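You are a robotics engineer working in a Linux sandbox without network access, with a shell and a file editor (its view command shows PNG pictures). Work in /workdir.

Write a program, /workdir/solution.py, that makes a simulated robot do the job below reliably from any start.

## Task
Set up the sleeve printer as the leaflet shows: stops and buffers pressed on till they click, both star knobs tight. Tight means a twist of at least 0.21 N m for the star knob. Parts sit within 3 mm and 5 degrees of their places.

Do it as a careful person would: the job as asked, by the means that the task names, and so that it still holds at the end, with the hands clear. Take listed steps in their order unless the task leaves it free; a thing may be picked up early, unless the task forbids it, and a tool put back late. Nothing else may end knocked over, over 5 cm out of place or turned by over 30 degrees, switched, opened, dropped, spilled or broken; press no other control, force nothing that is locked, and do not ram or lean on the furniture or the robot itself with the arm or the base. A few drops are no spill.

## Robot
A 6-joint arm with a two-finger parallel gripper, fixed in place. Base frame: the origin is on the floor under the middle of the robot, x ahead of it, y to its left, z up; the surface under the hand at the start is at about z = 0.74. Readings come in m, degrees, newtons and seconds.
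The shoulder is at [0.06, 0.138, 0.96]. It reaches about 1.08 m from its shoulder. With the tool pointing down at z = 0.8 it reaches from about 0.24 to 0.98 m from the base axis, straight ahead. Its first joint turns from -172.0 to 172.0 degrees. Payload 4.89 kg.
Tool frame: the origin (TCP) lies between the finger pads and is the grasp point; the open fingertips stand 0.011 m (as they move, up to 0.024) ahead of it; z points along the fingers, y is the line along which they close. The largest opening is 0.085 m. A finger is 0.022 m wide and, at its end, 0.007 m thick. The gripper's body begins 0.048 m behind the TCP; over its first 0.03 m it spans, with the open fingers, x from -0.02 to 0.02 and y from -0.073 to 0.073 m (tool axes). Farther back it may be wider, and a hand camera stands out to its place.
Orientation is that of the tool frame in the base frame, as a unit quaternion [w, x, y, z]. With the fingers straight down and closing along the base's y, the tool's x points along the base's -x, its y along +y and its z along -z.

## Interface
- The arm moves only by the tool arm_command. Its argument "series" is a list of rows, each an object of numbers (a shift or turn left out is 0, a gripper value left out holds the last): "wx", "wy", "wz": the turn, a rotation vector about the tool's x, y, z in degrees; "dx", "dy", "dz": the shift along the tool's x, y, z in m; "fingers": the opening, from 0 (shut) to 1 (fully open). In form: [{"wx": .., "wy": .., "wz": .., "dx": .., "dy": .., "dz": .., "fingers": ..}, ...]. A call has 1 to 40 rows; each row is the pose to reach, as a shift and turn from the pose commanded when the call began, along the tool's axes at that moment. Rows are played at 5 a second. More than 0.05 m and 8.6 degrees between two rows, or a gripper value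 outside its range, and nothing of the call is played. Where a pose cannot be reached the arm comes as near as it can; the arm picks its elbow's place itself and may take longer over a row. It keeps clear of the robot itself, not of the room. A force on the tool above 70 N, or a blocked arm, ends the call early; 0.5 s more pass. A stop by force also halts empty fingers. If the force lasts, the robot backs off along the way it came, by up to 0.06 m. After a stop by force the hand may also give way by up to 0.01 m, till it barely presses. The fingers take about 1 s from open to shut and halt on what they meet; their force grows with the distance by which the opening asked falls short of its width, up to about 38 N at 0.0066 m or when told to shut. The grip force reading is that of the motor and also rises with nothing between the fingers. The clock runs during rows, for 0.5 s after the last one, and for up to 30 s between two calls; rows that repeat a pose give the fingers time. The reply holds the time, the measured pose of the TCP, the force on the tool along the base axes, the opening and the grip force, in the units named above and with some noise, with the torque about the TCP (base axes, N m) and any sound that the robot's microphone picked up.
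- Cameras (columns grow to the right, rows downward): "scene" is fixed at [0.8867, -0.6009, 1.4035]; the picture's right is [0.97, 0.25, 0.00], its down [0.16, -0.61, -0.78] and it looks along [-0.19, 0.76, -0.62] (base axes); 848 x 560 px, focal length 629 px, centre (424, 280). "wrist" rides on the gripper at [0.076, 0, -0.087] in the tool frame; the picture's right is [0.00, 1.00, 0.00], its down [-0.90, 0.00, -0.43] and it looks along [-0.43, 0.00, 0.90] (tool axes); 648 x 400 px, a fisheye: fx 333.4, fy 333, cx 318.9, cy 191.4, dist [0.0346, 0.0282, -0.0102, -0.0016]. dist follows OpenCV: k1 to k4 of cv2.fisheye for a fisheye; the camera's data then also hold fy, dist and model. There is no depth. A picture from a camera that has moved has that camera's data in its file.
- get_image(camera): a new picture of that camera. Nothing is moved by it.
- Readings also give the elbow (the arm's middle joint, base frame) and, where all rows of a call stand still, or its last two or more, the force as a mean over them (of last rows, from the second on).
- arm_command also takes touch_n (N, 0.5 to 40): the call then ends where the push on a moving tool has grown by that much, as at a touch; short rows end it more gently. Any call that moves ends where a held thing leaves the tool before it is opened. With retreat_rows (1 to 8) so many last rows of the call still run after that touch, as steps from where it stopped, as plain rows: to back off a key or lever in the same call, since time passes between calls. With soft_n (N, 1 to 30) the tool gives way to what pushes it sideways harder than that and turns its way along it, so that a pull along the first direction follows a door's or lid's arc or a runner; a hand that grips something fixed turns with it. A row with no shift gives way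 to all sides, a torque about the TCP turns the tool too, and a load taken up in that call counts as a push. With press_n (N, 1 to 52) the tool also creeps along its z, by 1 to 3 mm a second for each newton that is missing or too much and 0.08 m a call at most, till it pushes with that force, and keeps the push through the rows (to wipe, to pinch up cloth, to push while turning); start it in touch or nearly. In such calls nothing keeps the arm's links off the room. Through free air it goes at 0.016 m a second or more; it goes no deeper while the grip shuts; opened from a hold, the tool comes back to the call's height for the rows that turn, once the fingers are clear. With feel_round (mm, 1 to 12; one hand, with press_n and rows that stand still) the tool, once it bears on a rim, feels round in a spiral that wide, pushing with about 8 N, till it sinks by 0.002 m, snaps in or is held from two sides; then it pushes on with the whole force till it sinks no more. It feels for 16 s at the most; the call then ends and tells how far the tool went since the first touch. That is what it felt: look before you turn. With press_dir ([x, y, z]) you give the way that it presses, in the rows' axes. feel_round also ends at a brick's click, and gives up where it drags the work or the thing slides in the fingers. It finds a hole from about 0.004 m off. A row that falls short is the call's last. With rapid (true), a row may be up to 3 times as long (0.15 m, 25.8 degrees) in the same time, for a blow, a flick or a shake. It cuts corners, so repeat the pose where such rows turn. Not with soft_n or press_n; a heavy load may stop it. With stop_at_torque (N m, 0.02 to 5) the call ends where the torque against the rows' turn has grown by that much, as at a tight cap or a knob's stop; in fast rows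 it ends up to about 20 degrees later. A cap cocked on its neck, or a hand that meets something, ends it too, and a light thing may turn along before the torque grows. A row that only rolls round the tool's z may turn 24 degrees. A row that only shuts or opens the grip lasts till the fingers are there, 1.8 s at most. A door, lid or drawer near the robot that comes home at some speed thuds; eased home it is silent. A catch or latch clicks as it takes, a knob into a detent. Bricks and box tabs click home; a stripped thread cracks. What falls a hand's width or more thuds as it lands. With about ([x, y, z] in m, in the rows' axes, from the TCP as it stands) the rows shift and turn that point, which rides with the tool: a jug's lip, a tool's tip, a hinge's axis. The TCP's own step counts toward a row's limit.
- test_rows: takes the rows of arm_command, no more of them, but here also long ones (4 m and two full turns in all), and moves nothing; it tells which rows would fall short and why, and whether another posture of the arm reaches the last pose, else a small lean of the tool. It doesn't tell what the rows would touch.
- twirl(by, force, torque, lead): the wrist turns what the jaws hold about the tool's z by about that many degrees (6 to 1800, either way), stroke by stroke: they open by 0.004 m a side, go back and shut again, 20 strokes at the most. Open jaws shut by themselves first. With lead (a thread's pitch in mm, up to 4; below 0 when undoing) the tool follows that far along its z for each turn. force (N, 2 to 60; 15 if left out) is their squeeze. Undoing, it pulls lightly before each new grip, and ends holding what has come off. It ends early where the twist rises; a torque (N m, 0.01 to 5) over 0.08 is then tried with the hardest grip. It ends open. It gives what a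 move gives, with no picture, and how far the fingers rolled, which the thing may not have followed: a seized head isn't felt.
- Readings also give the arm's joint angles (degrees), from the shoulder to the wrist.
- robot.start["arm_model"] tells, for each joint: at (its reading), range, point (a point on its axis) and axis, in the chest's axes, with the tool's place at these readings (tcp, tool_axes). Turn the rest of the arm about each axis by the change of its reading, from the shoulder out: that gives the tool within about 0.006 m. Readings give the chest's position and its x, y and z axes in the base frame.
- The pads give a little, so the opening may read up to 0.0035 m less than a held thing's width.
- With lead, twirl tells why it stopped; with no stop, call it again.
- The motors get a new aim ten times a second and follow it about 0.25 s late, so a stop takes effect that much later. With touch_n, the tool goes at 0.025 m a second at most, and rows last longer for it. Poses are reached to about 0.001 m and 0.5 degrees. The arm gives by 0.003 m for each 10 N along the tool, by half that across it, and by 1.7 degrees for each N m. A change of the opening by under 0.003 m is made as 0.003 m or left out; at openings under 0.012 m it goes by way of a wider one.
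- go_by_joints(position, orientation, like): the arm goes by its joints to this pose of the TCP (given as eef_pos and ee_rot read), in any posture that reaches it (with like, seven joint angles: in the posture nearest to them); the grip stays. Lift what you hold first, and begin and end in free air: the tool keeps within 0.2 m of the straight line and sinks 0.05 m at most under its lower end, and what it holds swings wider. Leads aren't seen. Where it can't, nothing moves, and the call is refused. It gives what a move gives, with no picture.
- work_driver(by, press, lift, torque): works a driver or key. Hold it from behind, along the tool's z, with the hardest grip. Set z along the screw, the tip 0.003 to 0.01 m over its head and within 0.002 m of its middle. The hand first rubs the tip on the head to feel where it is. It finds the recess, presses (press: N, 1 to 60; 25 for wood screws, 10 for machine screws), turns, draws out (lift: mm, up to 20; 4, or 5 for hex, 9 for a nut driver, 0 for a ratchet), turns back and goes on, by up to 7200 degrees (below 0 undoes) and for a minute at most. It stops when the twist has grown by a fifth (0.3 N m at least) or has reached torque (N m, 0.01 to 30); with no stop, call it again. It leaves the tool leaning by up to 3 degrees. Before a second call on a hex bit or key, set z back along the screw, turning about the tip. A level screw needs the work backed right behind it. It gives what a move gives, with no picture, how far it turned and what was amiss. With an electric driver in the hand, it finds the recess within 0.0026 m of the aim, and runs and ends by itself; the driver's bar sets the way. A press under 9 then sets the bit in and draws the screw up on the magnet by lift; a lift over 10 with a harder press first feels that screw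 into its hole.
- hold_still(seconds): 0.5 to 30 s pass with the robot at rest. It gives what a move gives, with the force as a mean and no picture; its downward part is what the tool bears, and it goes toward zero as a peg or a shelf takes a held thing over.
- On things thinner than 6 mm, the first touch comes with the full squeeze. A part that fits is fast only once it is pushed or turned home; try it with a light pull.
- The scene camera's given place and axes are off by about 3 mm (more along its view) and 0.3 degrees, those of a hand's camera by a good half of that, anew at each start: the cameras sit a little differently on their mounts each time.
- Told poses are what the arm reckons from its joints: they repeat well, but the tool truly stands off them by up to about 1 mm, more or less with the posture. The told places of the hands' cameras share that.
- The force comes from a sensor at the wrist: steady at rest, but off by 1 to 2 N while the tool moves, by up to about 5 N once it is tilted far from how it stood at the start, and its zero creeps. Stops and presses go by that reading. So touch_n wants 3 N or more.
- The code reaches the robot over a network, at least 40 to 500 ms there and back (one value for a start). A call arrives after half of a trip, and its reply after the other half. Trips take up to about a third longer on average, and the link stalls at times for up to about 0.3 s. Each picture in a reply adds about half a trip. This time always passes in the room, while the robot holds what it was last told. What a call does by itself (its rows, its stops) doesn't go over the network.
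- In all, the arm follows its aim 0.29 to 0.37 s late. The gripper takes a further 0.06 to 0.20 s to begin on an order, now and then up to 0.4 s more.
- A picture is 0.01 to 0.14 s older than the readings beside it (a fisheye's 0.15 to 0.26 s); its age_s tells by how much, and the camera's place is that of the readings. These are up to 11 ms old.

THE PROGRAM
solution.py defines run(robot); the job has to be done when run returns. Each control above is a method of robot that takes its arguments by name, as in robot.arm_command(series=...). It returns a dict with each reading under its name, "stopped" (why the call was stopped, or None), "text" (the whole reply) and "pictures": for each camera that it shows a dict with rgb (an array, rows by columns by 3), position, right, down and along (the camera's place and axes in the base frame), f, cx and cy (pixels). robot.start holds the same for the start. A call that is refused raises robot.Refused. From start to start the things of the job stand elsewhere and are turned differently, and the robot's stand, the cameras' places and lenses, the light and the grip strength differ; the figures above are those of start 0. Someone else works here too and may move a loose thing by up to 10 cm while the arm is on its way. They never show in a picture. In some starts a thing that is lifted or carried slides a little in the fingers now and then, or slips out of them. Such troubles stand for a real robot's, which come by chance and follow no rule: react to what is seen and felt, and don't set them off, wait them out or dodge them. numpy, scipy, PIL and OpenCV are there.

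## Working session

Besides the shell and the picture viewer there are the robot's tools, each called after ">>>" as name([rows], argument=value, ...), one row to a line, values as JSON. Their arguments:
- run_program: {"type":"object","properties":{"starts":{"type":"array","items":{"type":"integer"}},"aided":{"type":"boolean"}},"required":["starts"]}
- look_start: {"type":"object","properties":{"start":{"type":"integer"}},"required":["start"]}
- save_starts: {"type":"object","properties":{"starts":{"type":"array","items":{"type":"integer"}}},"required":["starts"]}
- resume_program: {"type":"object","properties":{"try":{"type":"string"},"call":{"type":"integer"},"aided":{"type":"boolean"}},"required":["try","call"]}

Start 0 reads:
t: 0.0
eef_pos: [0.544, 0.1334, 1.0259]
ee_rot: [0.0, 0.0, 1.0, 0.0]
force: [0.0, 0.0, 0.0]
wrist_torque: [0.0, 0.0, 0.0]
width: 0.0853
grip_force: 0.1
joint angles: [-0.1, 1.3, 0.0, 106.1, 107.4, 90.0, -0.1]
elbow: [0.0699, 0.007, 1.3851]
chest position: [-0.0, -0.0, 0.9601]
chest axes: [[1.0, 0.0, 0.0], [0.0, 1.0, 0.0], [0.0, 0.0, 1.0]]
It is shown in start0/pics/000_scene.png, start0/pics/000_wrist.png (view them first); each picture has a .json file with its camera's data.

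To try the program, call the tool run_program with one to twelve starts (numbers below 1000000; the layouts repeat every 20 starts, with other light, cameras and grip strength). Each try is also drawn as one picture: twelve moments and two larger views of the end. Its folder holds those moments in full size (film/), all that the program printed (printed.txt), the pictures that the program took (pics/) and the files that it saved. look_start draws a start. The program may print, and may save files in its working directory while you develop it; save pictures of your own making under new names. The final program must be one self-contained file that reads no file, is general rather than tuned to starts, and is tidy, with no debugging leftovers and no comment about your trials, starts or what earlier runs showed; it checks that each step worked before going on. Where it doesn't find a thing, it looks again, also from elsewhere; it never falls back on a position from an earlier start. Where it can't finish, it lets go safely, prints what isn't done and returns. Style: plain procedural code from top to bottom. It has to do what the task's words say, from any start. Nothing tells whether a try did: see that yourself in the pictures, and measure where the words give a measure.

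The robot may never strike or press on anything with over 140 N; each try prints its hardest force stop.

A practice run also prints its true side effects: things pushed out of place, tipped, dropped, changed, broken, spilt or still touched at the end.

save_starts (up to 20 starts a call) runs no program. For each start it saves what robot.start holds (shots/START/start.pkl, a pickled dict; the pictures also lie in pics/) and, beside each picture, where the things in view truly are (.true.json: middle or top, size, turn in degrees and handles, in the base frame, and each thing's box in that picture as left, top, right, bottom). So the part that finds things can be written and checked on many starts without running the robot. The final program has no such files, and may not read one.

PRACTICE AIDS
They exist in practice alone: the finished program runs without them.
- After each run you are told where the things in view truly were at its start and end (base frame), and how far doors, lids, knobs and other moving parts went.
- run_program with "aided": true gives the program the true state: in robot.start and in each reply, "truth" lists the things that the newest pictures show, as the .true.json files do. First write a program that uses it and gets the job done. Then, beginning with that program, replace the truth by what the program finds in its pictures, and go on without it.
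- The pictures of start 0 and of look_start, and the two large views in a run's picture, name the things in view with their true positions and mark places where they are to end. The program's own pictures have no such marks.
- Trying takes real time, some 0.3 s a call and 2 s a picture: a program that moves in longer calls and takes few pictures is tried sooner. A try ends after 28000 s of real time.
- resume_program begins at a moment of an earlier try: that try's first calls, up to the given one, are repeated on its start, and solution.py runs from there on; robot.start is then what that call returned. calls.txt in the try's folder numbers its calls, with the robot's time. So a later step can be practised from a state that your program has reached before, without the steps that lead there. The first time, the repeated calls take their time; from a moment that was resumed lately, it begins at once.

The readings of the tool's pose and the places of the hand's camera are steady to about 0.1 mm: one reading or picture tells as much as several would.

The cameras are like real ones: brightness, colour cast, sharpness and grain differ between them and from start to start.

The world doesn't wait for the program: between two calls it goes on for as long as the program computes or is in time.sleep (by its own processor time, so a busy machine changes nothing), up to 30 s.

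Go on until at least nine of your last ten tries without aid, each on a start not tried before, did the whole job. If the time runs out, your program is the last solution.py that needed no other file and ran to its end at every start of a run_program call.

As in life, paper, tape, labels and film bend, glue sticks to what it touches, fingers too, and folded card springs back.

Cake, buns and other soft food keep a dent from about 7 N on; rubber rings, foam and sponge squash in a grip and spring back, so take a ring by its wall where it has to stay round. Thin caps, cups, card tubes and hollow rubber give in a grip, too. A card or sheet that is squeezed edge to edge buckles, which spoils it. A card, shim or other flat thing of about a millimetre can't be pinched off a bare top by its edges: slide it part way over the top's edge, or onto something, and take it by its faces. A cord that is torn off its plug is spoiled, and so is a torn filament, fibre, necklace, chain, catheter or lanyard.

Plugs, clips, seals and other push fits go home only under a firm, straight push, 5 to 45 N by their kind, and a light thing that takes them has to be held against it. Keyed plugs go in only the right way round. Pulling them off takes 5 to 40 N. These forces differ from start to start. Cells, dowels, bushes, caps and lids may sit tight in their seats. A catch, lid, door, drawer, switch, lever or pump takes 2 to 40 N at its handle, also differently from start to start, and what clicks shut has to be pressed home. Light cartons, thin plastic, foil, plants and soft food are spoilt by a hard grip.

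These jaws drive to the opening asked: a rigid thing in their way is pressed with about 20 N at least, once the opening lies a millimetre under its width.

```bash
cd /workdir; ls -laR . | head -50; cat start0/pics/*.json; nproc; free -g; python3 -c "import cv2, numpy, scipy; print(cv2.__version__, numpy.__version__, scipy.__version__)"
```

```text
.:
total 16
drwxr-xr-x  4 agent agent 4096 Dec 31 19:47 .
drwxr-xr-x 22 root  root  4096 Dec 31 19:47 ..
drwxr-xr-x  2 agent agent 4096 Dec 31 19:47 pics
drwxr-xr-x  3 agent agent 4096 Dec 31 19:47 start0

./pics:
total 8
drwxr-xr-x 2 agent agent 4096 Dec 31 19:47 .
drwxr-xr-x 4 agent agent 4096 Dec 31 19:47 ..

./start0:
total 12
drwxr-xr-x 3 agent agent 4096 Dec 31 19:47 .
drwxr-xr-x 4 agent agent 4096 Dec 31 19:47 ..
drwxr-xr-x 2 agent agent 4096 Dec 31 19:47 pics

./start0/pics:
total 1048
drwxr-xr-x 2 agent agent   4096 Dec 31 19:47 .
drwxr-xr-x 3 agent agent   4096 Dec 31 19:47 ..
-rw-r--r-- 1 agent agent    197 Jan  1  1970 000_scene.json
-rw-r--r-- 1 agent agent 665967 Jan  1  1970 000_scene.png
-rw-r--r-- 1 agent agent    270 Jan  1  1970 000_wrist.json
-rw-r--r-- 1 agent agent 387391 Jan  1  1970 000_wrist.png
{"position": [0.8867, -0.6009, 1.4035], "right": [0.9687, 0.2483, 0.0], "down": [0.1552, -0.6054, -0.7807], "along": [-0.1938, 0.7562, -0.625], "f": 628.8, "cx": 424.0, "cy": 280.0, "age_s": 0.066}{"position": [0.4676, 0.133, 1.1123], "right": [0.0019, 1.0, 0.0007], "down": [0.9024, -0.002, 0.4309], "along": [0.4309, -0.0001, -0.9024], "f": 333.4, "cx": 318.9, "cy": 191.4, "fy": 333.0, "dist": [0.0346, 0.0282, -0.0102, -0.0016], "model": "fisheye", "age_s": 0.22}2
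               total        used        free      shared  buff/cache   available
Mem:               3           0           3           0           0           3
Swap:              0           0           0
4.12.0 2.3.5 1.16.1
```

View /workdir/start0/pics/000_scene.png

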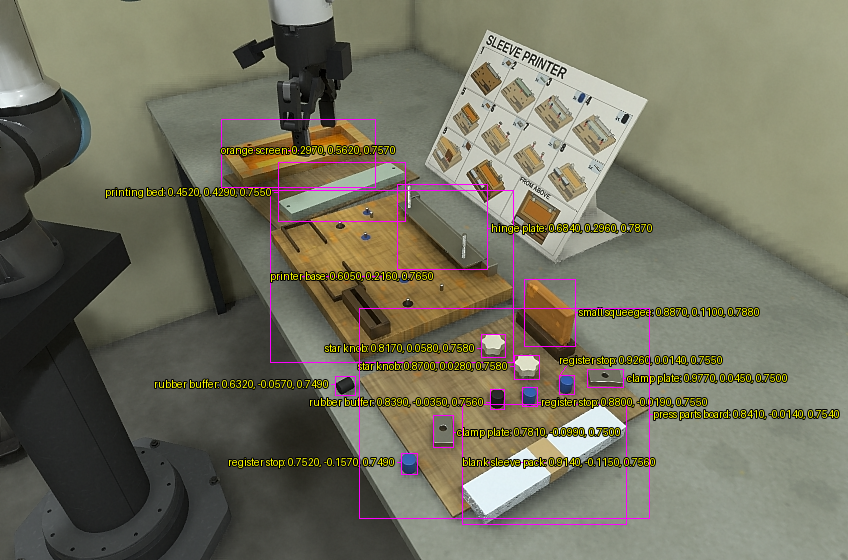

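View /workdir/start0/pics/000_wrist.png

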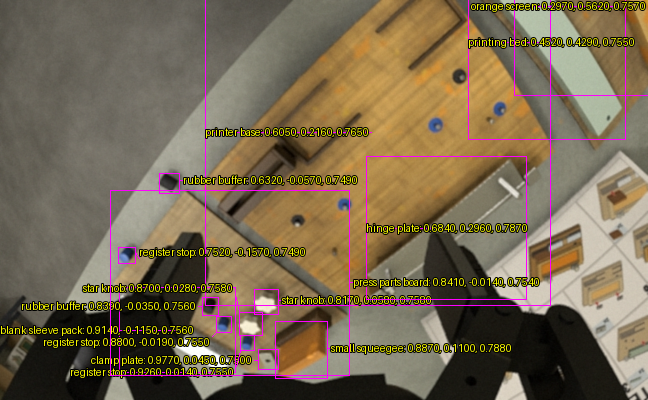

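>>> save_starts(starts=[0,1,2,3,4,5,6,7,8,9,10,11,12,13,14,15,16,17,18,19])

```text
shots/0: start.pkl, pics/000_scene.true.json, pics/000_wrist.true.json
shots/1: start.pkl, pics/000_scene.true.json, pics/000_wrist.true.json
shots/2: start.pkl, pics/000_scene.true.json, pics/000_wrist.true.json
shots/3: start.pkl, pics/000_scene.true.json, pics/000_wrist.true.json
shots/4: start.pkl, pics/000_scene.true.json, pics/000_wrist.true.json
shots/5: start.pkl, pics/000_scene.true.json, pics/000_wrist.true.json
shots/6: start.pkl, pics/000_scene.true.json, pics/000_wrist.true.json
shots/7: start.pkl, pics/000_scene.true.json, pics/000_wrist.true.json
shots/8: start.pkl, pics/000_scene.true.json, pics/000_wrist.true.json
shots/9: start.pkl, pics/000_scene.true.json, pics/000_wrist.true.json
shots/10: start.pkl, pics/000_scene.true.json, pics/000_wrist.true.json
shots/11: start.pkl, pics/000_scene.true.json, pics/000_wrist.true.json
shots/12: start.pkl, pics/000_scene.true.json, pics/000_wrist.true.json
shots/13: start.pkl, pics/000_scene.true.json, pics/000_wrist.true.json
shots/14: start.pkl, pics/000_scene.true.json, pics/000_wrist.true.json
shots/15: start.pkl, pics/000_scene.true.json, pics/000_wrist.true.json
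shots/16: start.pkl, pics/000_scene.true.json, pics/000_wrist.true.json
shots/17: start.pkl, pics/000_scene.true.json, pics/000_wrist.true.json
shots/18: start.pkl, pics/000_scene.true.json, pics/000_wrist.true.json
shots/19: start.pkl, pics/000_scene.true.json, pics/000_wrist.true.json
```

```bash
cd /workdir; ls -la shots/0 shots/0/pics; cat shots/0/pics/000_scene.true.json; echo; python3 -c "
import pickle
d=pickle.load(open('shots/0/start.pkl','rb'))
for k,v in d.items():
    if k=='pictures':
        for c,p in v.items(): print(c,{a:(b if a!='rgb' else b.shape) for a,b in p.items()})
    else: print(k,v)
"
```

```text
shots/0:
total 2168
drwxr-xr-x  3 agent agent    4096 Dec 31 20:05 .
drwxr-xr-x 22 agent agent    4096 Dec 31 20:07 ..
drwxr-xr-x  2 agent agent    4096 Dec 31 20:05 pics
-rw-r--r--  1 agent agent 2205003 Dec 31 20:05 start.pkl

shots/0/pics:
total 1040
drwxr-xr-x 2 agent agent   4096 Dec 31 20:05 .
drwxr-xr-x 3 agent agent   4096 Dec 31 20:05 ..
-rw-r--r-- 1 agent agent    197 Jan  1  1970 000_scene.json
-rw-r--r-- 1 agent agent 663215 Jan  1  1970 000_scene.png
-rw-r--r-- 1 agent agent   2841 Jan  1  1970 000_scene.true.json
-rw-r--r-- 1 agent agent    270 Jan  1  1970 000_wrist.json
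-rw-r--r-- 1 agent agent 374865 Jan  1  1970 000_wrist.png
-rw-r--r-- 1 agent agent   2812 Jan  1  1970 000_wrist.true.json
{"time_s": 0.0, "things": [{"name": "printer base", "centre": [0.605, 0.216, 0.765], "size": [0.35, 0.28, 0.05], "yaw": -45.0, "tilt": 0, "foot_top_z": [0.74, 0.79], "box": [270, 190, 513, 362]}, {"name": "printing bed", "centre": [0.452, 0.429, 0.755], "size": [0.262, 0.056, 0.018], "yaw": 52.0, "tilt": 0, "foot_top_z": [0.746, 0.764], "box": [278, 162, 405, 221]}, {"name": "orange screen", "centre": [0.297, 0.562, 0.757], "size": [0.3, 0.15, 0.022], "yaw": 46.0, "tilt": 0, "foot_top_z": [0.746, 0.768], "box": [221, 119, 375, 187]}, {"name": "clamp plate", "centre": [0.977, 0.045, 0.75], "size": [0.044, 0.024, 0.009], "yaw": -168.0, "tilt": 0, "foot_top_z": [0.746, 0.755], "box": [587, 369, 623, 387]}, {"name": "clamp plate", "centre": [0.781, -0.099, 0.75], "size": [0.044, 0.024, 0.009], "yaw": -75.0, "tilt": 0, "foot_top_z": [0.746, 0.755], "box": [433, 415, 453, 447]}, {"name": "small squeegee", "centre": [0.887, 0.11, 0.788], "size": [0.09, 0.017, 0.078], "yaw": -45.0, "tilt": 0, "foot_top_z": [0.749, 0.827], "box": [524, 279, 575, 346]}, {"name": "blank sleeve pack", "centre": [0.914, -0.115, 0.756], "size": [0.222, 0.044, 0.02], "yaw": -132.0, "tilt": 0, "foot_top_z": [0.746, 0.766], "box": [462, 404, 626, 524]}, {"name": "register stop", "centre": [0.752, -0.157, 0.749], "size": [0.018, 0.018, 0.019], "yaw": -117.0, "tilt": 0, "foot_top_z": [0.74, 0.759], "box": [401, 453, 417, 474]}, {"name": "register stop", "centre": [0.88, -0.019, 0.755], "size": [0.018, 0.018, 0.019], "yaw": -20.0, "tilt": 0, "foot_top_z": [0.746, 0.765], "box": [522, 387, 537, 406]}, {"name": "register stop", "centre": [0.926, 0.014, 0.755], "size": [0.018, 0.018, 0.019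], "yaw": -175.0, "tilt": 0, "foot_top_z": [0.746, 0.765], "box": [559, 375, 574, 394]}, {"name": "rubber buffer", "centre": [0.632, -0.057, 0.749], "size": [0.018, 0.018, 0.02], "yaw": 141.0, "tilt": 88, "foot_top_z": [0.736, 0.761], "box": [335, 376, 355, 395]}, {"name": "rubber buffer", "centre": [0.839, -0.035, 0.756], "size": [0.018, 0.018, 0.02], "yaw": 159.0, "tilt": 0, "foot_top_z": [0.746, 0.766], "box": [490, 389, 504, 409]}, {"name": "star knob", "centre": [0.817, 0.058, 0.758], "size": [0.033, 0.029, 0.024], "yaw": -170.0, "tilt": 0, "foot_top_z": [0.746, 0.77], "box": [481, 334, 505, 357]}, {"name": "star knob", "centre": [0.87, 0.028, 0.758], "size": [0.033, 0.029, 0.024], "yaw": 135.0, "tilt": 0, "foot_top_z": [0.746, 0.77], "box": [514, 355, 539, 379]}, {"name": "hinge plate", "centre": [0.684, 0.296, 0.787], "moves": "turns", "axis": [-0.71, 0.71, 0.0], "pivot": [0.695, 0.306, 0.783], "now": -0.0, "shut_open": [0.0, 100.0], "box": [397, 184, 487, 269]}, {"name": "press parts board", "centre": [0.841, -0.014, 0.754], "size": [0.245, 0.31, 0.029], "yaw": -45.0, "tilt": 0, "foot_top_z": [0.74, 0.769], "box": [359, 308, 649, 518]}]}
stopped None
text t: 0.0
eef_pos: [0.544, 0.1334, 1.0259]
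ee_rot: [0.0, 0.0, 1.0, 0.0]
force: [0.0, 0.0, 0.0]
wrist_torque: [0.0, 0.0, 0.0]
width: 0.0853
grip_force: 0.1
joint angles: [-0.1, 1.3, 0.0, 106.1, 107.4, 90.0, -0.1]
elbow: [0.0699, 0.007, 1.3851]
chest position: [-0.0, -0.0, 0.9601]
chest axes: [[1.0, 0.0, 0.0], [0.0, 1.0, 0.0], [0.0, 0.0, 1.0]]
t 0.0
eef_pos [0.544, 0.1334, 1.0259]
ee_rot [0.0, 0.0, 1.0, 0.0]
force [0.0, 0.0, 0.0]
wrist_torque [0.0, 0.0, 0.0]
width 0.0853
grip_force 0.1
joint angles [-0.1, 1.3, 0.0, 106.1, 107.4, 90.0, -0.1]
elbow [0.0699, 0.007, 1.3851]
chest position [-0.0, -0.0, 0.9601]
chest axes [[1.0, 0.0, 0.0], [0.0, 1.0, 0.0], [0.0, 0.0, 1.0]]
scene {'position': array([ 0.8867, -0.6009,  1.4035]), 'right': array([0.9687, 0.2483, 0.    ]), 'down': array([ 0.1552, -0.6054, -0.7807]), 'along': array([-0.1938,  0.7562, -0.625 ]), 'f': 628.8, 'cx': 424.0, 'cy': 280.0, 'age_s': 0.066, 'rgb': (560, 848, 3)}
wrist {'position': array([0.4676, 0.133 , 1.1123]), 'right': array([1.9e-03, 1.0e+00, 7.0e-04]), 'down': array([ 0.9024, -0.002 ,  0.4309]), 'along': array([ 4.309e-01, -1.000e-04, -9.024e-01]), 'f': 333.4, 'cx': 318.9, 'cy': 191.4, 'fy': 333.0, 'dist': array([ 0.0346,  0.0282, -0.0102, -0.0016]), 'model': 'fisheye', 'age_s': 0.22, 'rgb': (400, 648, 3)}
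arm_model {'at': [-0.07, 1.3, 0.0, 106.06, 107.36, 90.02, -0.06], 'range': [[-170.0, 170.0], [-95.0, 112.0], [0.0, 0.0], [2.0, 164.0], [-66.0, 273.0], [-170.0, 170.0], [-175.0, 175.0]], 'point': [[0.06, 0.0, 0.0], [0.0602, 0.138, 0.0], [0.0602, 0.138, 0.0], [0.0697, 0.007, 0.4249], [0.4438, 0.0065, 0.3079], [0.444, 0.1335, 0.3079], [0.544, 0.1334, 0.2079]], 'axis': [[0.0, 0.0, 1.0], [0.0012, 1.0, 0.0], [0.0, 0.0, 0.0], [0.0012, 1.0, 0.0], [-0.0012, -1.0, 0.0], [-1.0, 0.0012, 0.0], [0.0, -0.0003, -1.0]], 'slides': [False, False, False, False, False, False, False], 'tcp': [0.544, 0.1333, 0.0659], 'tool_axes': [[-1.0, 0.0002, 0.0], [0.0002, 1.0, -0.0003], [0.0, -0.0003, -1.0]]}
```

```bash
cd /workdir; mkdir -p v; python3 -c "
import cv2
im=cv2.imread('shots/0/pics/000_scene.png')
c=im[20:280,410:660]
cv2.imwrite('v/a.png',cv2.resize(c,None,fx=5,fy=5,interpolation=cv2.INTER_CUBIC))
c=im[100:540,200:680]
cv2.imwrite('v/b.png',cv2.resize(c,None,fx=3,fy=3,interpolation=cv2.INTER_CUBIC))
"
```

```text
(no output)
```

View /workdir/v/a.png

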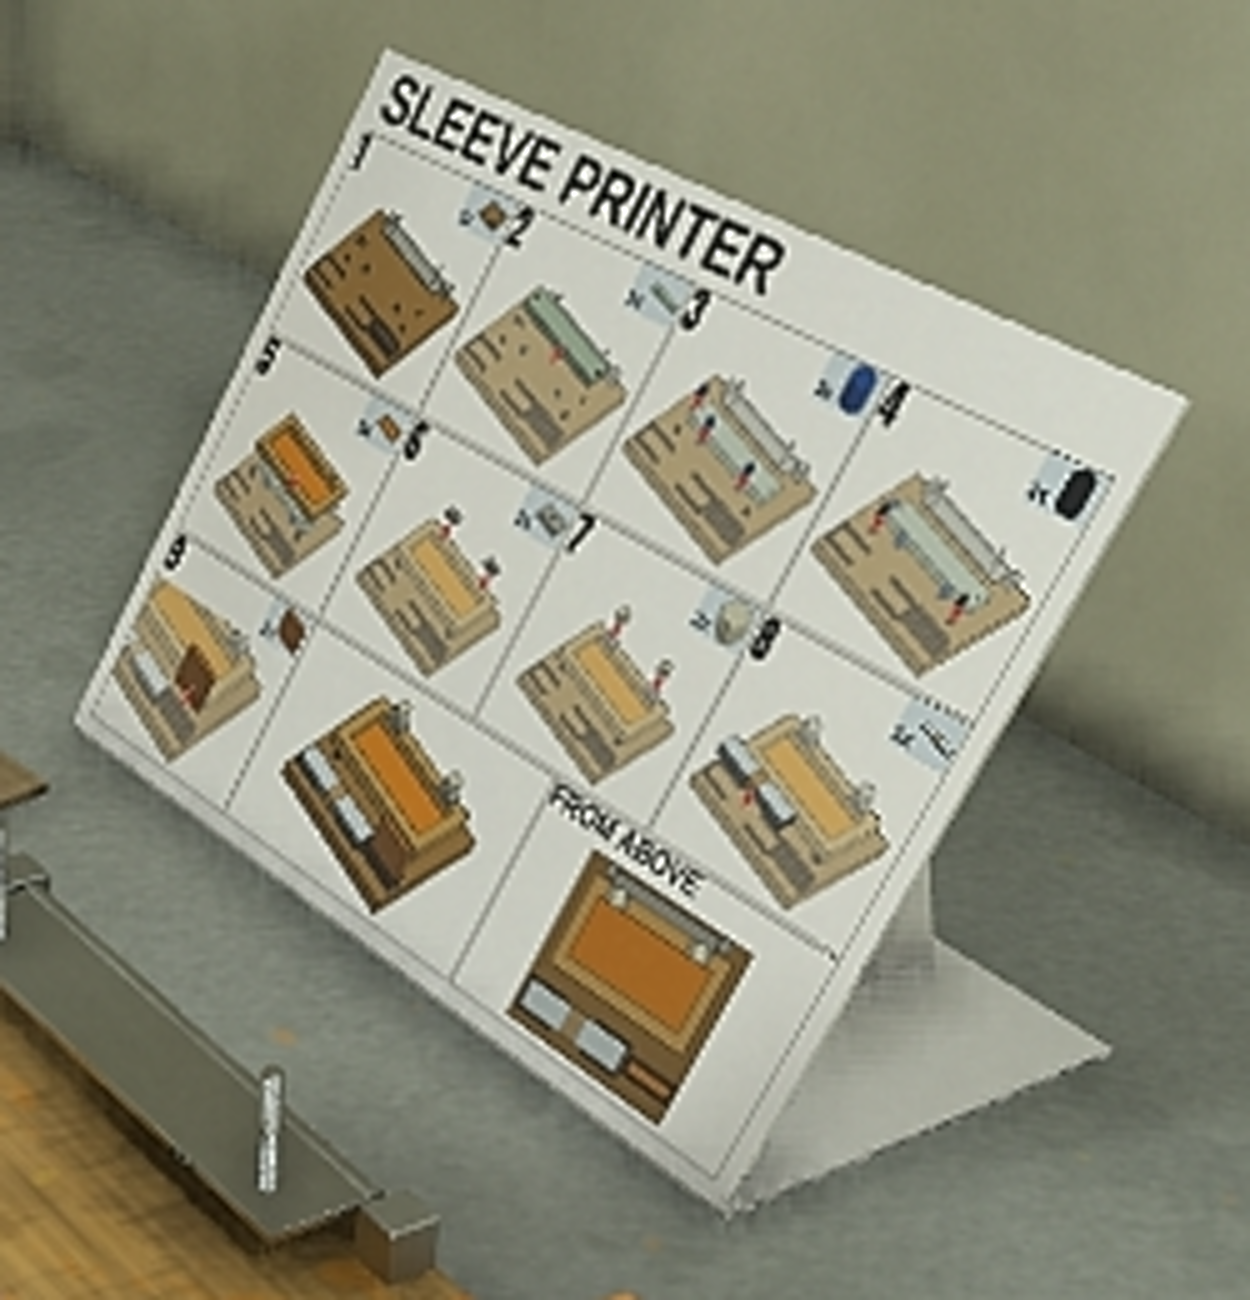

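View /workdir/v/b.png

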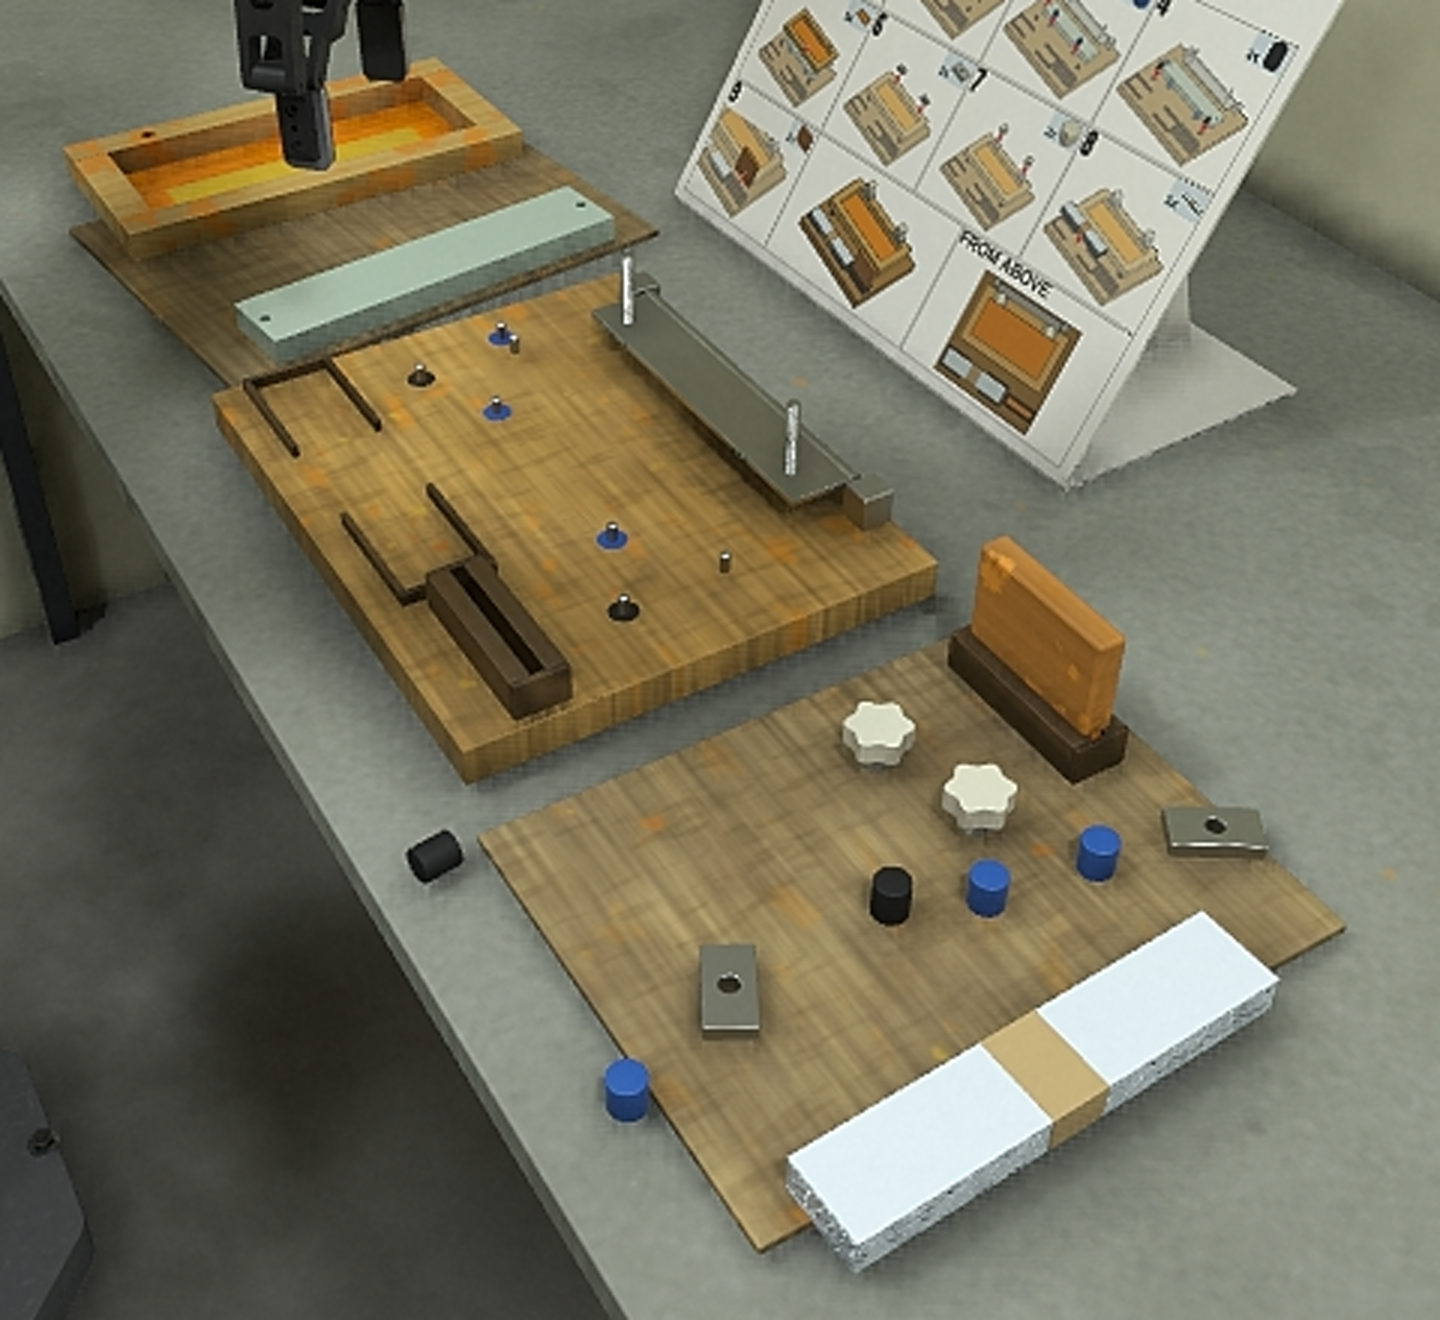

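```bash
cd /workdir; python3 -c "
import cv2, numpy as np
for k in range(0,20,4):
    ims=[cv2.imread(f'shots/{i}/pics/000_scene.png') for i in range(k,k+4)]
    for i,im in enumerate(ims): cv2.putText(im,str(k+i),(10,30),0,1,(0,0,255),2)
    cv2.imwrite(f'v/m{k}.png',np.vstack([np.hstack(ims[:2]),np.hstack(ims[2:])]))
import json,pickle
for i in range(20):
    d=pickle.load(open(f'shots/{i}/start.pkl','rb'))
    t=json.load(open(f'shots/{i}/pics/000_scene.true.json'))['things']
    print('==',i,d['eef_pos'],d['ee_rot'],d['chest position'],d['pictures']['scene']['position'],d['pictures']['scene']['f'], len(t))
    print('; '.join(f\"{x['name'].split()[-1]} {x['centre']} y{x.get('yaw',0):.0f}\"+(f\" T{x['tilt']}\" if x.get('tilt') else '') for x in t))
"
```

```text
== 0 [0.544, 0.1334, 1.0259] [0.0, 0.0, 1.0, 0.0] [-0.0, -0.0, 0.9601] [ 0.8867 -0.6009  1.4035] 628.8 16
base [0.605, 0.216, 0.765] y-45; bed [0.452, 0.429, 0.755] y52; screen [0.297, 0.562, 0.757] y46; plate [0.977, 0.045, 0.75] y-168; plate [0.781, -0.099, 0.75] y-75; squeegee [0.887, 0.11, 0.788] y-45; pack [0.914, -0.115, 0.756] y-132; stop [0.752, -0.157, 0.749] y-117; stop [0.88, -0.019, 0.755] y-20; stop [0.926, 0.014, 0.755] y-175; buffer [0.632, -0.057, 0.749] y141 T88; buffer [0.839, -0.035, 0.756] y159; knob [0.817, 0.058, 0.758] y-170; knob [0.87, 0.028, 0.758] y135; plate [0.684, 0.296, 0.787] y0; board [0.841, -0.014, 0.754] y-45
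== 1 [0.4092, -0.2028, 0.9889] [0.0, 0.0, 1.0, 0.0] [0.0, 0.0, 0.96] [ 0.9758 -0.5493  1.5519] 637.8 14
base [0.675, 0.145, 0.765] y-45; bed [0.512, 0.343, 0.755] y47; screen [0.36, 0.424, 0.757] y47; plate [0.814, -0.039, 0.75] y-25; plate [0.847, -0.091, 0.75] y-160; squeegee [0.958, 0.039, 0.788] y-45; pack [0.96, -0.161, 0.756] y45; stop [1.036, -0.028, 0.755] y-11; stop [0.814, -0.151, 0.755] y-99; stop [0.839, -0.2, 0.755] y-159; buffer [0.748, -0.154, 0.75] y38; buffer [0.87, -0.158, 0.756] y161; knob [0.859, 0.001, 0.758] y-149; knob [0.924, -0.03, 0.758] y-64
== 2 [0.5232, 0.2013, 1.0448] [0.0, 0.0, 1.0, 0.001] [0.0, -0.0001, 0.9601] [ 0.8879 -0.7864  1.5487] 687.9 16
base [0.64, 0.039, 0.765] y-45; bed [0.457, 0.244, 0.755] y33; screen [0.336, 0.396, 0.757] y-136 T4; plate [0.816, -0.152, 0.75] y-43; plate [0.874, -0.207, 0.75] y-43; squeegee [0.928, -0.077, 0.788] y-43; pack [1.008, -0.244, 0.756] y18; stop [0.744, -0.236, 0.755] y-32; stop [0.945, -0.162, 0.755] y-46; stop [0.798, -0.297, 0.755] y127; buffer [0.796, -0.187, 0.756] y-176; buffer [0.842, -0.275, 0.756] y107; knob [0.855, -0.119, 0.758] y92; knob [0.891, -0.156, 0.758] y143; plate [0.72, 0.119, 0.787] y0; board [0.395, 0.277, 0.743] y-48
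== 3 [0.3707, -0.2489, 1.0274] [0.0, 0.0, 1.0, 0.0] [-0.0, -0.0001, 0.96] [ 0.7709 -0.7553  1.4164] 640.9 14
base [0.569, 0.11, 0.765] y-45; bed [0.428, 0.311, 0.755] y49; screen [0.245, 0.416, 0.757] y84; plate [0.733, -0.084, 0.75] y-47; plate [0.788, -0.142, 0.75] y-47; squeegee [0.85, -0.015, 0.788] y-47; pack [0.833, -0.253, 0.756] y-143; stop [0.651, -0.116, 0.755] y-74; stop [0.712, -0.17, 0.755] y-93; stop [0.794, -0.096, 0.755] y119; buffer [0.945, -0.091, 0.756] y-180; buffer [0.838, -0.164, 0.756] y136; knob [0.773, -0.022, 0.758] y-160; knob [0.882, -0.089, 0.758] y-154
== 4 [0.5341, -0.2535, 1.0006] [-0.001, 0.0, 1.0, 0.0] [0.0001, 0.0001, 0.9601] [ 1.1301 -0.9014  1.6066] 769.3 14
base [0.675, 0.145, 0.765] y-45; bed [0.535, 0.336, 0.755] y47; screen [0.385, 0.508, 0.757] y106 T2; plate [0.885, 0.045, 0.75] y119; plate [0.922, -0.099, 0.75] y-82; squeegee [0.958, 0.039, 0.788] y-45; pack [0.96, -0.161, 0.756] y45; stop [1.018, -0.016, 0.755] y-30; stop [0.839, -0.187, 0.755] y-16; stop [0.865, -0.143, 0.755] y12; buffer [0.775, -0.18, 0.75] y-126; buffer [0.815, -0.117, 0.756] y48; knob [0.751, -0.117, 0.758] y35; knob [0.924, -0.012, 0.758] y-70
== 5 [0.5872, -0.2243, 1.0891] [-0.001, 0.001, 1.0, 0.0] [-0.0, -0.0, 0.9599] [ 0.6857 -0.7366  1.4364] 699.5 15
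base [0.65, 0.046, 0.765] y133; bed [0.524, 0.316, 0.755] y46; screen [0.432, 0.481, 0.757] y54; plate [0.844, -0.104, 0.75] y-45; plate [0.9, -0.161, 0.75] y-45; squeegee [0.958, -0.032, 0.788] y-45; pack [0.933, -0.251, 0.756] y36; stop [0.757, -0.177, 0.755] y135; stop [0.821, -0.217, 0.755] y-47; stop [1.006, -0.115, 0.755] y-156; buffer [0.831, -0.158, 0.756] y147; buffer [0.791, -0.231, 0.756] y39; knob [0.887, -0.06, 0.758] y135; knob [0.94, -0.113, 0.758] y135; plate [0.567, -0.031, 0.787] y0
== 6 [0.5418, 0.1525, 1.0943] [0.0, 0.0, 1.0, 0.0] [-0.0001, -0.0001, 0.9601] [ 0.5491 -0.7757  1.4045] 769.3 16
base [0.64, 0.11, 0.765] y-45; bed [0.502, 0.301, 0.755] y44; screen [0.405, 0.4, 0.757] y44; plate [0.808, -0.069, 0.75] y-45; plate [0.878, -0.158, 0.75] y133; squeegee [0.923, 0.004, 0.788] y-45; pack [1.013, -0.143, 0.756] y-142; stop [0.855, -0.015, 0.755] y126; stop [0.759, -0.179, 0.755] y135; stop [0.829, -0.206, 0.755] y176; buffer [0.699, -0.186, 0.749] y134 T88; buffer [0.82, -0.139, 0.756] y-49; knob [0.761, -0.116, 0.758] y62; knob [0.928, -0.077, 0.758] y70; plate [0.72, 0.189, 0.787] y0; board [0.437, 0.367, 0.743] y-46
== 7 [0.5319, 0.1752, 1.0686] [0.0, 0.001, 1.0, 0.0] [-0.0002, 0.0001, 0.96] [ 0.5964 -0.552   1.5188] 645.9 15
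base [0.64, 0.18, 0.765] y-45; bed [0.458, 0.393, 0.755] y46; screen [0.36, 0.49, 0.757] y46; plate [1.015, 0.009, 0.75] y83; plate [0.829, -0.112, 0.75] y168; squeegee [0.923, 0.074, 0.788] y-45; pack [0.925, -0.126, 0.756] y45; stop [0.789, -0.204, 0.749] y160 T87; stop [0.783, -0.131, 0.755] y-139; stop [0.868, -0.043, 0.755] y48; buffer [0.807, 0.016, 0.756] y122; buffer [0.798, -0.069, 0.756] y135; knob [0.851, 0.068, 0.758] y-101; knob [0.88, 0.016, 0.758] y114; plate [0.72, 0.26, 0.787] y0
== 8 [0.4918, -0.3302, 1.0046] [0.0, 0.0, 1.0, 0.0] [-0.0001, -0.0, 0.9599] [ 0.6009 -0.5323  1.6288] 636.3 14
base [0.499, 0.18, 0.765] y-45; bed [0.306, 0.351, 0.755] y40; screen [0.177, 0.515, 0.757] y-81; plate [0.62, 0.001, 0.75] y-50; plate [0.723, -0.054, 0.75] y-45; squeegee [0.781, 0.074, 0.788] y-45; pack [0.766, -0.149, 0.756] y43; stop [0.537, -0.091, 0.749] y133 T88; stop [0.617, -0.108, 0.755] y135; stop [0.703, -0.092, 0.755] y-60; buffer [0.614, -0.057, 0.756] y70; buffer [0.744, -0.098, 0.756] y33; knob [0.743, 0.045, 0.758] y112; knob [0.801, -0.021, 0.758] y88
== 9 [0.581, 0.0512, 1.0234] [-0.001, 0.0, 1.0, 0.0] [-0.0001, -0.0002, 0.96] [ 0.5726 -0.74    1.559 ] 760.0 16
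base [0.605, 0.145, 0.765] y-45; bed [0.413, 0.33, 0.755] y43; screen [0.308, 0.408, 0.757] y-143; plate [0.83, -0.247, 0.75] y-87; plate [0.823, -0.068, 0.75] y-48; squeegee [0.887, 0.039, 0.788] y-45; pack [0.957, -0.142, 0.756] y93; stop [0.762, -0.054, 0.755] y99; stop [0.723, -0.144, 0.755] y135; stop [0.761, -0.181, 0.755] y135; buffer [0.677, -0.048, 0.752] y25 T66; buffer [0.792, -0.134, 0.756] y-172; knob [0.795, 0.025, 0.758] y163; knob [0.87, -0.042, 0.758] y135; plate [0.684, 0.225, 0.787] y0; board [0.841, -0.085, 0.754] y-45
== 10 [0.5421, 0.1424, 1.0432] [0.0, 0.0, 1.0, 0.001] [-0.0001, -0.0002, 0.9601] [ 0.6613 -0.5675  1.3988] 710.7 16
base [0.605, 0.286, 0.765] y-45; bed [0.441, 0.483, 0.755] y44; screen [0.338, 0.673, 0.757] y-151; plate [0.749, 0.111, 0.75] y27; plate [0.829, 0.052, 0.75] y-45; squeegee [0.887, 0.18, 0.788] y-45; pack [0.89, -0.02, 0.756] y45; stop [0.68, 0.066, 0.755] y-152; stop [0.93, 0.117, 0.755] y48; stop [0.793, -0.028, 0.755] y6; buffer [0.782, 0.199, 0.749] y40 T88; buffer [0.776, 0.023, 0.756] y-113; knob [0.817, 0.152, 0.758] y135; knob [0.903, 0.076, 0.758] y147; plate [0.684, 0.366, 0.787] y0; board [0.841, 0.057, 0.754] y-45
== 11 [0.5566, -0.0662, 1.0727] [0.0, 0.0, 1.0, 0.0] [0.0002, -0.0001, 0.9601] [ 0.8525 -0.5417  1.5704] 666.3 14
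base [0.64, 0.18, 0.765] y-45; bed [0.478, 0.425, 0.755] y40; screen [0.298, 0.465, 0.757] y-145; plate [0.793, -0.011, 0.75] y31; plate [0.88, -0.068, 0.75] y127; squeegee [0.923, 0.074, 0.788] y-45; pack [1.02, 0.009, 0.756] y55; stop [0.786, -0.203, 0.749] y-61 T87; stop [0.833, -0.089, 0.755] y33; stop [0.862, -0.114, 0.755] y119; buffer [0.673, -0.054, 0.749] y-139 T88; buffer [0.781, -0.15, 0.756] y-148; knob [0.825, 0.1, 0.754] y48 T90; knob [0.88, 0.008, 0.758] y48
== 12 [0.4975, -0.1053, 1.0828] [0.0, 0.0, 1.0, 0.0] [0.0002, 0.0, 0.96] [ 0.8782 -0.7187  1.5453] 678.2 15
base [0.66, 0.017, 0.765] y-134; bed [0.542, 0.212, 0.754] y62 T5; screen [0.299, 0.339, 0.757] y17; plate [0.813, -0.152, 0.75] y-41; plate [0.859, -0.203, 0.75] y-130; squeegee [0.923, -0.072, 0.788] y-41; pack [0.938, -0.272, 0.756] y49; stop [0.776, -0.196, 0.755] y-114; stop [0.904, -0.125, 0.755] y89; stop [0.761, -0.263, 0.755] y-22; buffer [0.801, -0.08, 0.75] y128; buffer [0.915, -0.207, 0.756] y127; knob [1.029, -0.133, 0.758] y-89; knob [0.869, -0.266, 0.758] y-28; plate [0.741, -0.062, 0.787] y0
== 13 [0.4098, 0.2085, 1.0398] [0.0, 0.0, 1.0, 0.0] [-0.0, 0.0001, 0.9602] [ 0.7674 -0.5217  1.623 ] 767.7 16
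base [0.605, 0.216, 0.765] y-45; bed [0.435, 0.383, 0.755] y45; screen [0.314, 0.576, 0.757] y157 T2; plate [0.793, 0.022, 0.75] y48; plate [0.849, -0.021, 0.75] y-26; squeegee [0.887, 0.11, 0.788] y-45; pack [0.948, -0.038, 0.756] y-142; stop [0.661, -0.04, 0.755] y-166; stop [0.784, -0.035, 0.755] y-134; stop [0.728, -0.079, 0.755] y69; buffer [0.965, 0.074, 0.756] y-108; buffer [0.82, -0.059, 0.756] y126; knob [0.817, 0.081, 0.758] y135; knob [0.905, 0.033, 0.758] y23; board [0.37, 0.448, 0.743] y-45; plate [0.684, 0.296, 0.787] y0
== 14 [0.4851, 0.3091, 1.0466] [-0.001, 0.0, 1.0, 0.0] [0.0002, 0.0, 0.9601] [ 1.1361 -0.4598  2.097 ] 731.7 16
base [0.675, 0.216, 0.765] y-45; bed [0.498, 0.393, 0.755] y51; screen [0.38, 0.558, 0.757] y21; plate [0.87, 0.028, 0.75] y119; plate [0.882, -0.061, 0.75] y47; squeegee [0.958, 0.11, 0.788] y-45; pack [0.938, -0.176, 0.755] y83 T4; stop [0.746, -0.063, 0.755] y40; stop [0.846, -0.034, 0.755] y145; stop [0.972, -0.012, 0.755] y141; buffer [1.04, 0.05, 0.756] y-106; buffer [0.832, -0.121, 0.756] y172; knob [0.874, 0.115, 0.758] y72; knob [0.8, -0.05, 0.758] y141; board [0.426, 0.451, 0.743] y-39; plate [0.755, 0.296, 0.787] y0
== 15 [0.4639, -0.1475, 1.0146] [0.0, 0.0, 1.0, 0.0] [0.0001, -0.0, 0.96] [ 1.129  -0.7224  1.7804] 769.3 14
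base [0.642, 0.24, 0.765] y45; bed [0.487, 0.458, 0.755] y54; screen [0.341, 0.584, 0.757] y-146; plate [0.869, 0.121, 0.75] y102; plate [0.865, 0.016, 0.75] y-45; squeegee [0.923, 0.145, 0.788] y-45; pack [0.891, -0.133, 0.756] y-174; stop [0.75, 0.03, 0.755] y-36; stop [0.781, -0.063, 0.755] y109; stop [0.837, -0.011, 0.755] y114; buffer [0.707, 0.041, 0.753] y54 T20; buffer [0.743, -0.042, 0.756] y137; knob [1.006, 0.004, 0.758] y107; knob [0.776, -0.005, 0.758] y-47
== 16 [0.5279, 0.1872, 1.0525] [0.0, 0.0, 1.0, 0.0] [0.0001, -0.0003, 0.9601] [ 0.4199 -0.5886  1.5347] 765.8 16
base [0.605, 0.216, 0.765] y-45; bed [0.449, 0.395, 0.755] y47; screen [0.327, 0.579, 0.757] y-74; plate [0.703, -0.1, 0.75] y-150 T13; plate [0.847, -0.051, 0.75] y-42; squeegee [0.887, 0.11, 0.788] y-45; pack [0.867, -0.124, 0.756] y49; stop [0.666, -0.024, 0.755] y69; stop [0.79, -0.067, 0.755] y72; stop [0.783, -0.112, 0.755] y138; buffer [0.769, 0.016, 0.756] y-175; buffer [0.839, 0.054, 0.756] y-45; knob [0.793, 0.082, 0.758] y176; knob [0.87, 0.028, 0.758] y135; plate [0.684, 0.296, 0.787] y0; board [0.382, 0.458, 0.743] y-43
== 17 [0.5695, 0.2119, 1.0692] [0.0, 0.0, 1.0, 0.0] [0.0, 0.0, 0.9599] [ 0.5277 -0.6846  1.4586] 684.5 16
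base [0.463, 0.145, 0.765] y-45; bed [0.293, 0.306, 0.755] y42; screen [0.114, 0.453, 0.757] y164 T2; plate [0.618, -0.042, 0.75] y74; plate [0.712, -0.139, 0.75] y-12; squeegee [0.756, 0.02, 0.788] y-46; pack [0.757, -0.18, 0.756] y44; stop [0.553, -0.122, 0.755] y134; stop [0.66, -0.19, 0.755] y2; stop [0.68, -0.102, 0.755] y47; buffer [0.556, -0.057, 0.749] y60 T88; buffer [0.64, -0.157, 0.756] y-67; knob [0.662, 0.012, 0.758] y-38; knob [0.726, -0.049, 0.758] y-180; plate [0.543, 0.225, 0.787] y0; leaflet [0.644, 0.44, 0.873] y-50
== 18 [0.3704, 0.2575, 1.0672] [0.0, 0.0, 1.0, 0.0] [-0.0001, 0.0001, 0.9598] [ 0.829  -0.4535  1.6534] 592.1 16
base [0.569, 0.18, 0.765] y-45; bed [0.396, 0.386, 0.755] y44; screen [0.352, 0.545, 0.757] y-125; plate [0.738, 0.002, 0.75] y-45; plate [0.832, -0.057, 0.75] y62; squeegee [0.852, 0.074, 0.788] y-45; pack [0.945, -0.091, 0.755] y42 T11; stop [0.615, -0.074, 0.755] y-145; stop [0.688, -0.108, 0.755] y135; stop [0.775, -0.054, 0.755] y-72; buffer [0.689, -0.032, 0.756] y135; buffer [0.783, -0.095, 0.756] y31; knob [0.677, -0.152, 0.752] y127; knob [0.719, -0.071, 0.758] y-50; board [0.331, 0.452, 0.743] y-46; plate [0.649, 0.26, 0.787] y0
== 19 [0.3218, -0.3893, 1.0204] [0.0, 0.0, 1.0, 0.001] [-0.0002, 0.0001, 0.96] [ 1.0484 -0.5523  1.602 ] 660.2 14
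base [0.64, 0.039, 0.765] y-45; bed [0.485, 0.208, 0.755] y-133; screen [0.375, 0.321, 0.757] y48; plate [0.786, -0.12, 0.75] y172; plate [0.829, -0.17, 0.75] y85; squeegee [0.923, -0.067, 0.788] y-45; pack [0.925, -0.267, 0.756] y45; stop [0.799, -0.313, 0.755] y-171; stop [0.759, -0.25, 0.755] y135; stop [0.847, -0.273, 0.755] y19; buffer [0.673, -0.231, 0.75] y162; buffer [0.923, -0.191, 0.756] y160; knob [0.996, -0.105, 0.758] y44; knob [0.799, -0.226, 0.758] y42
```

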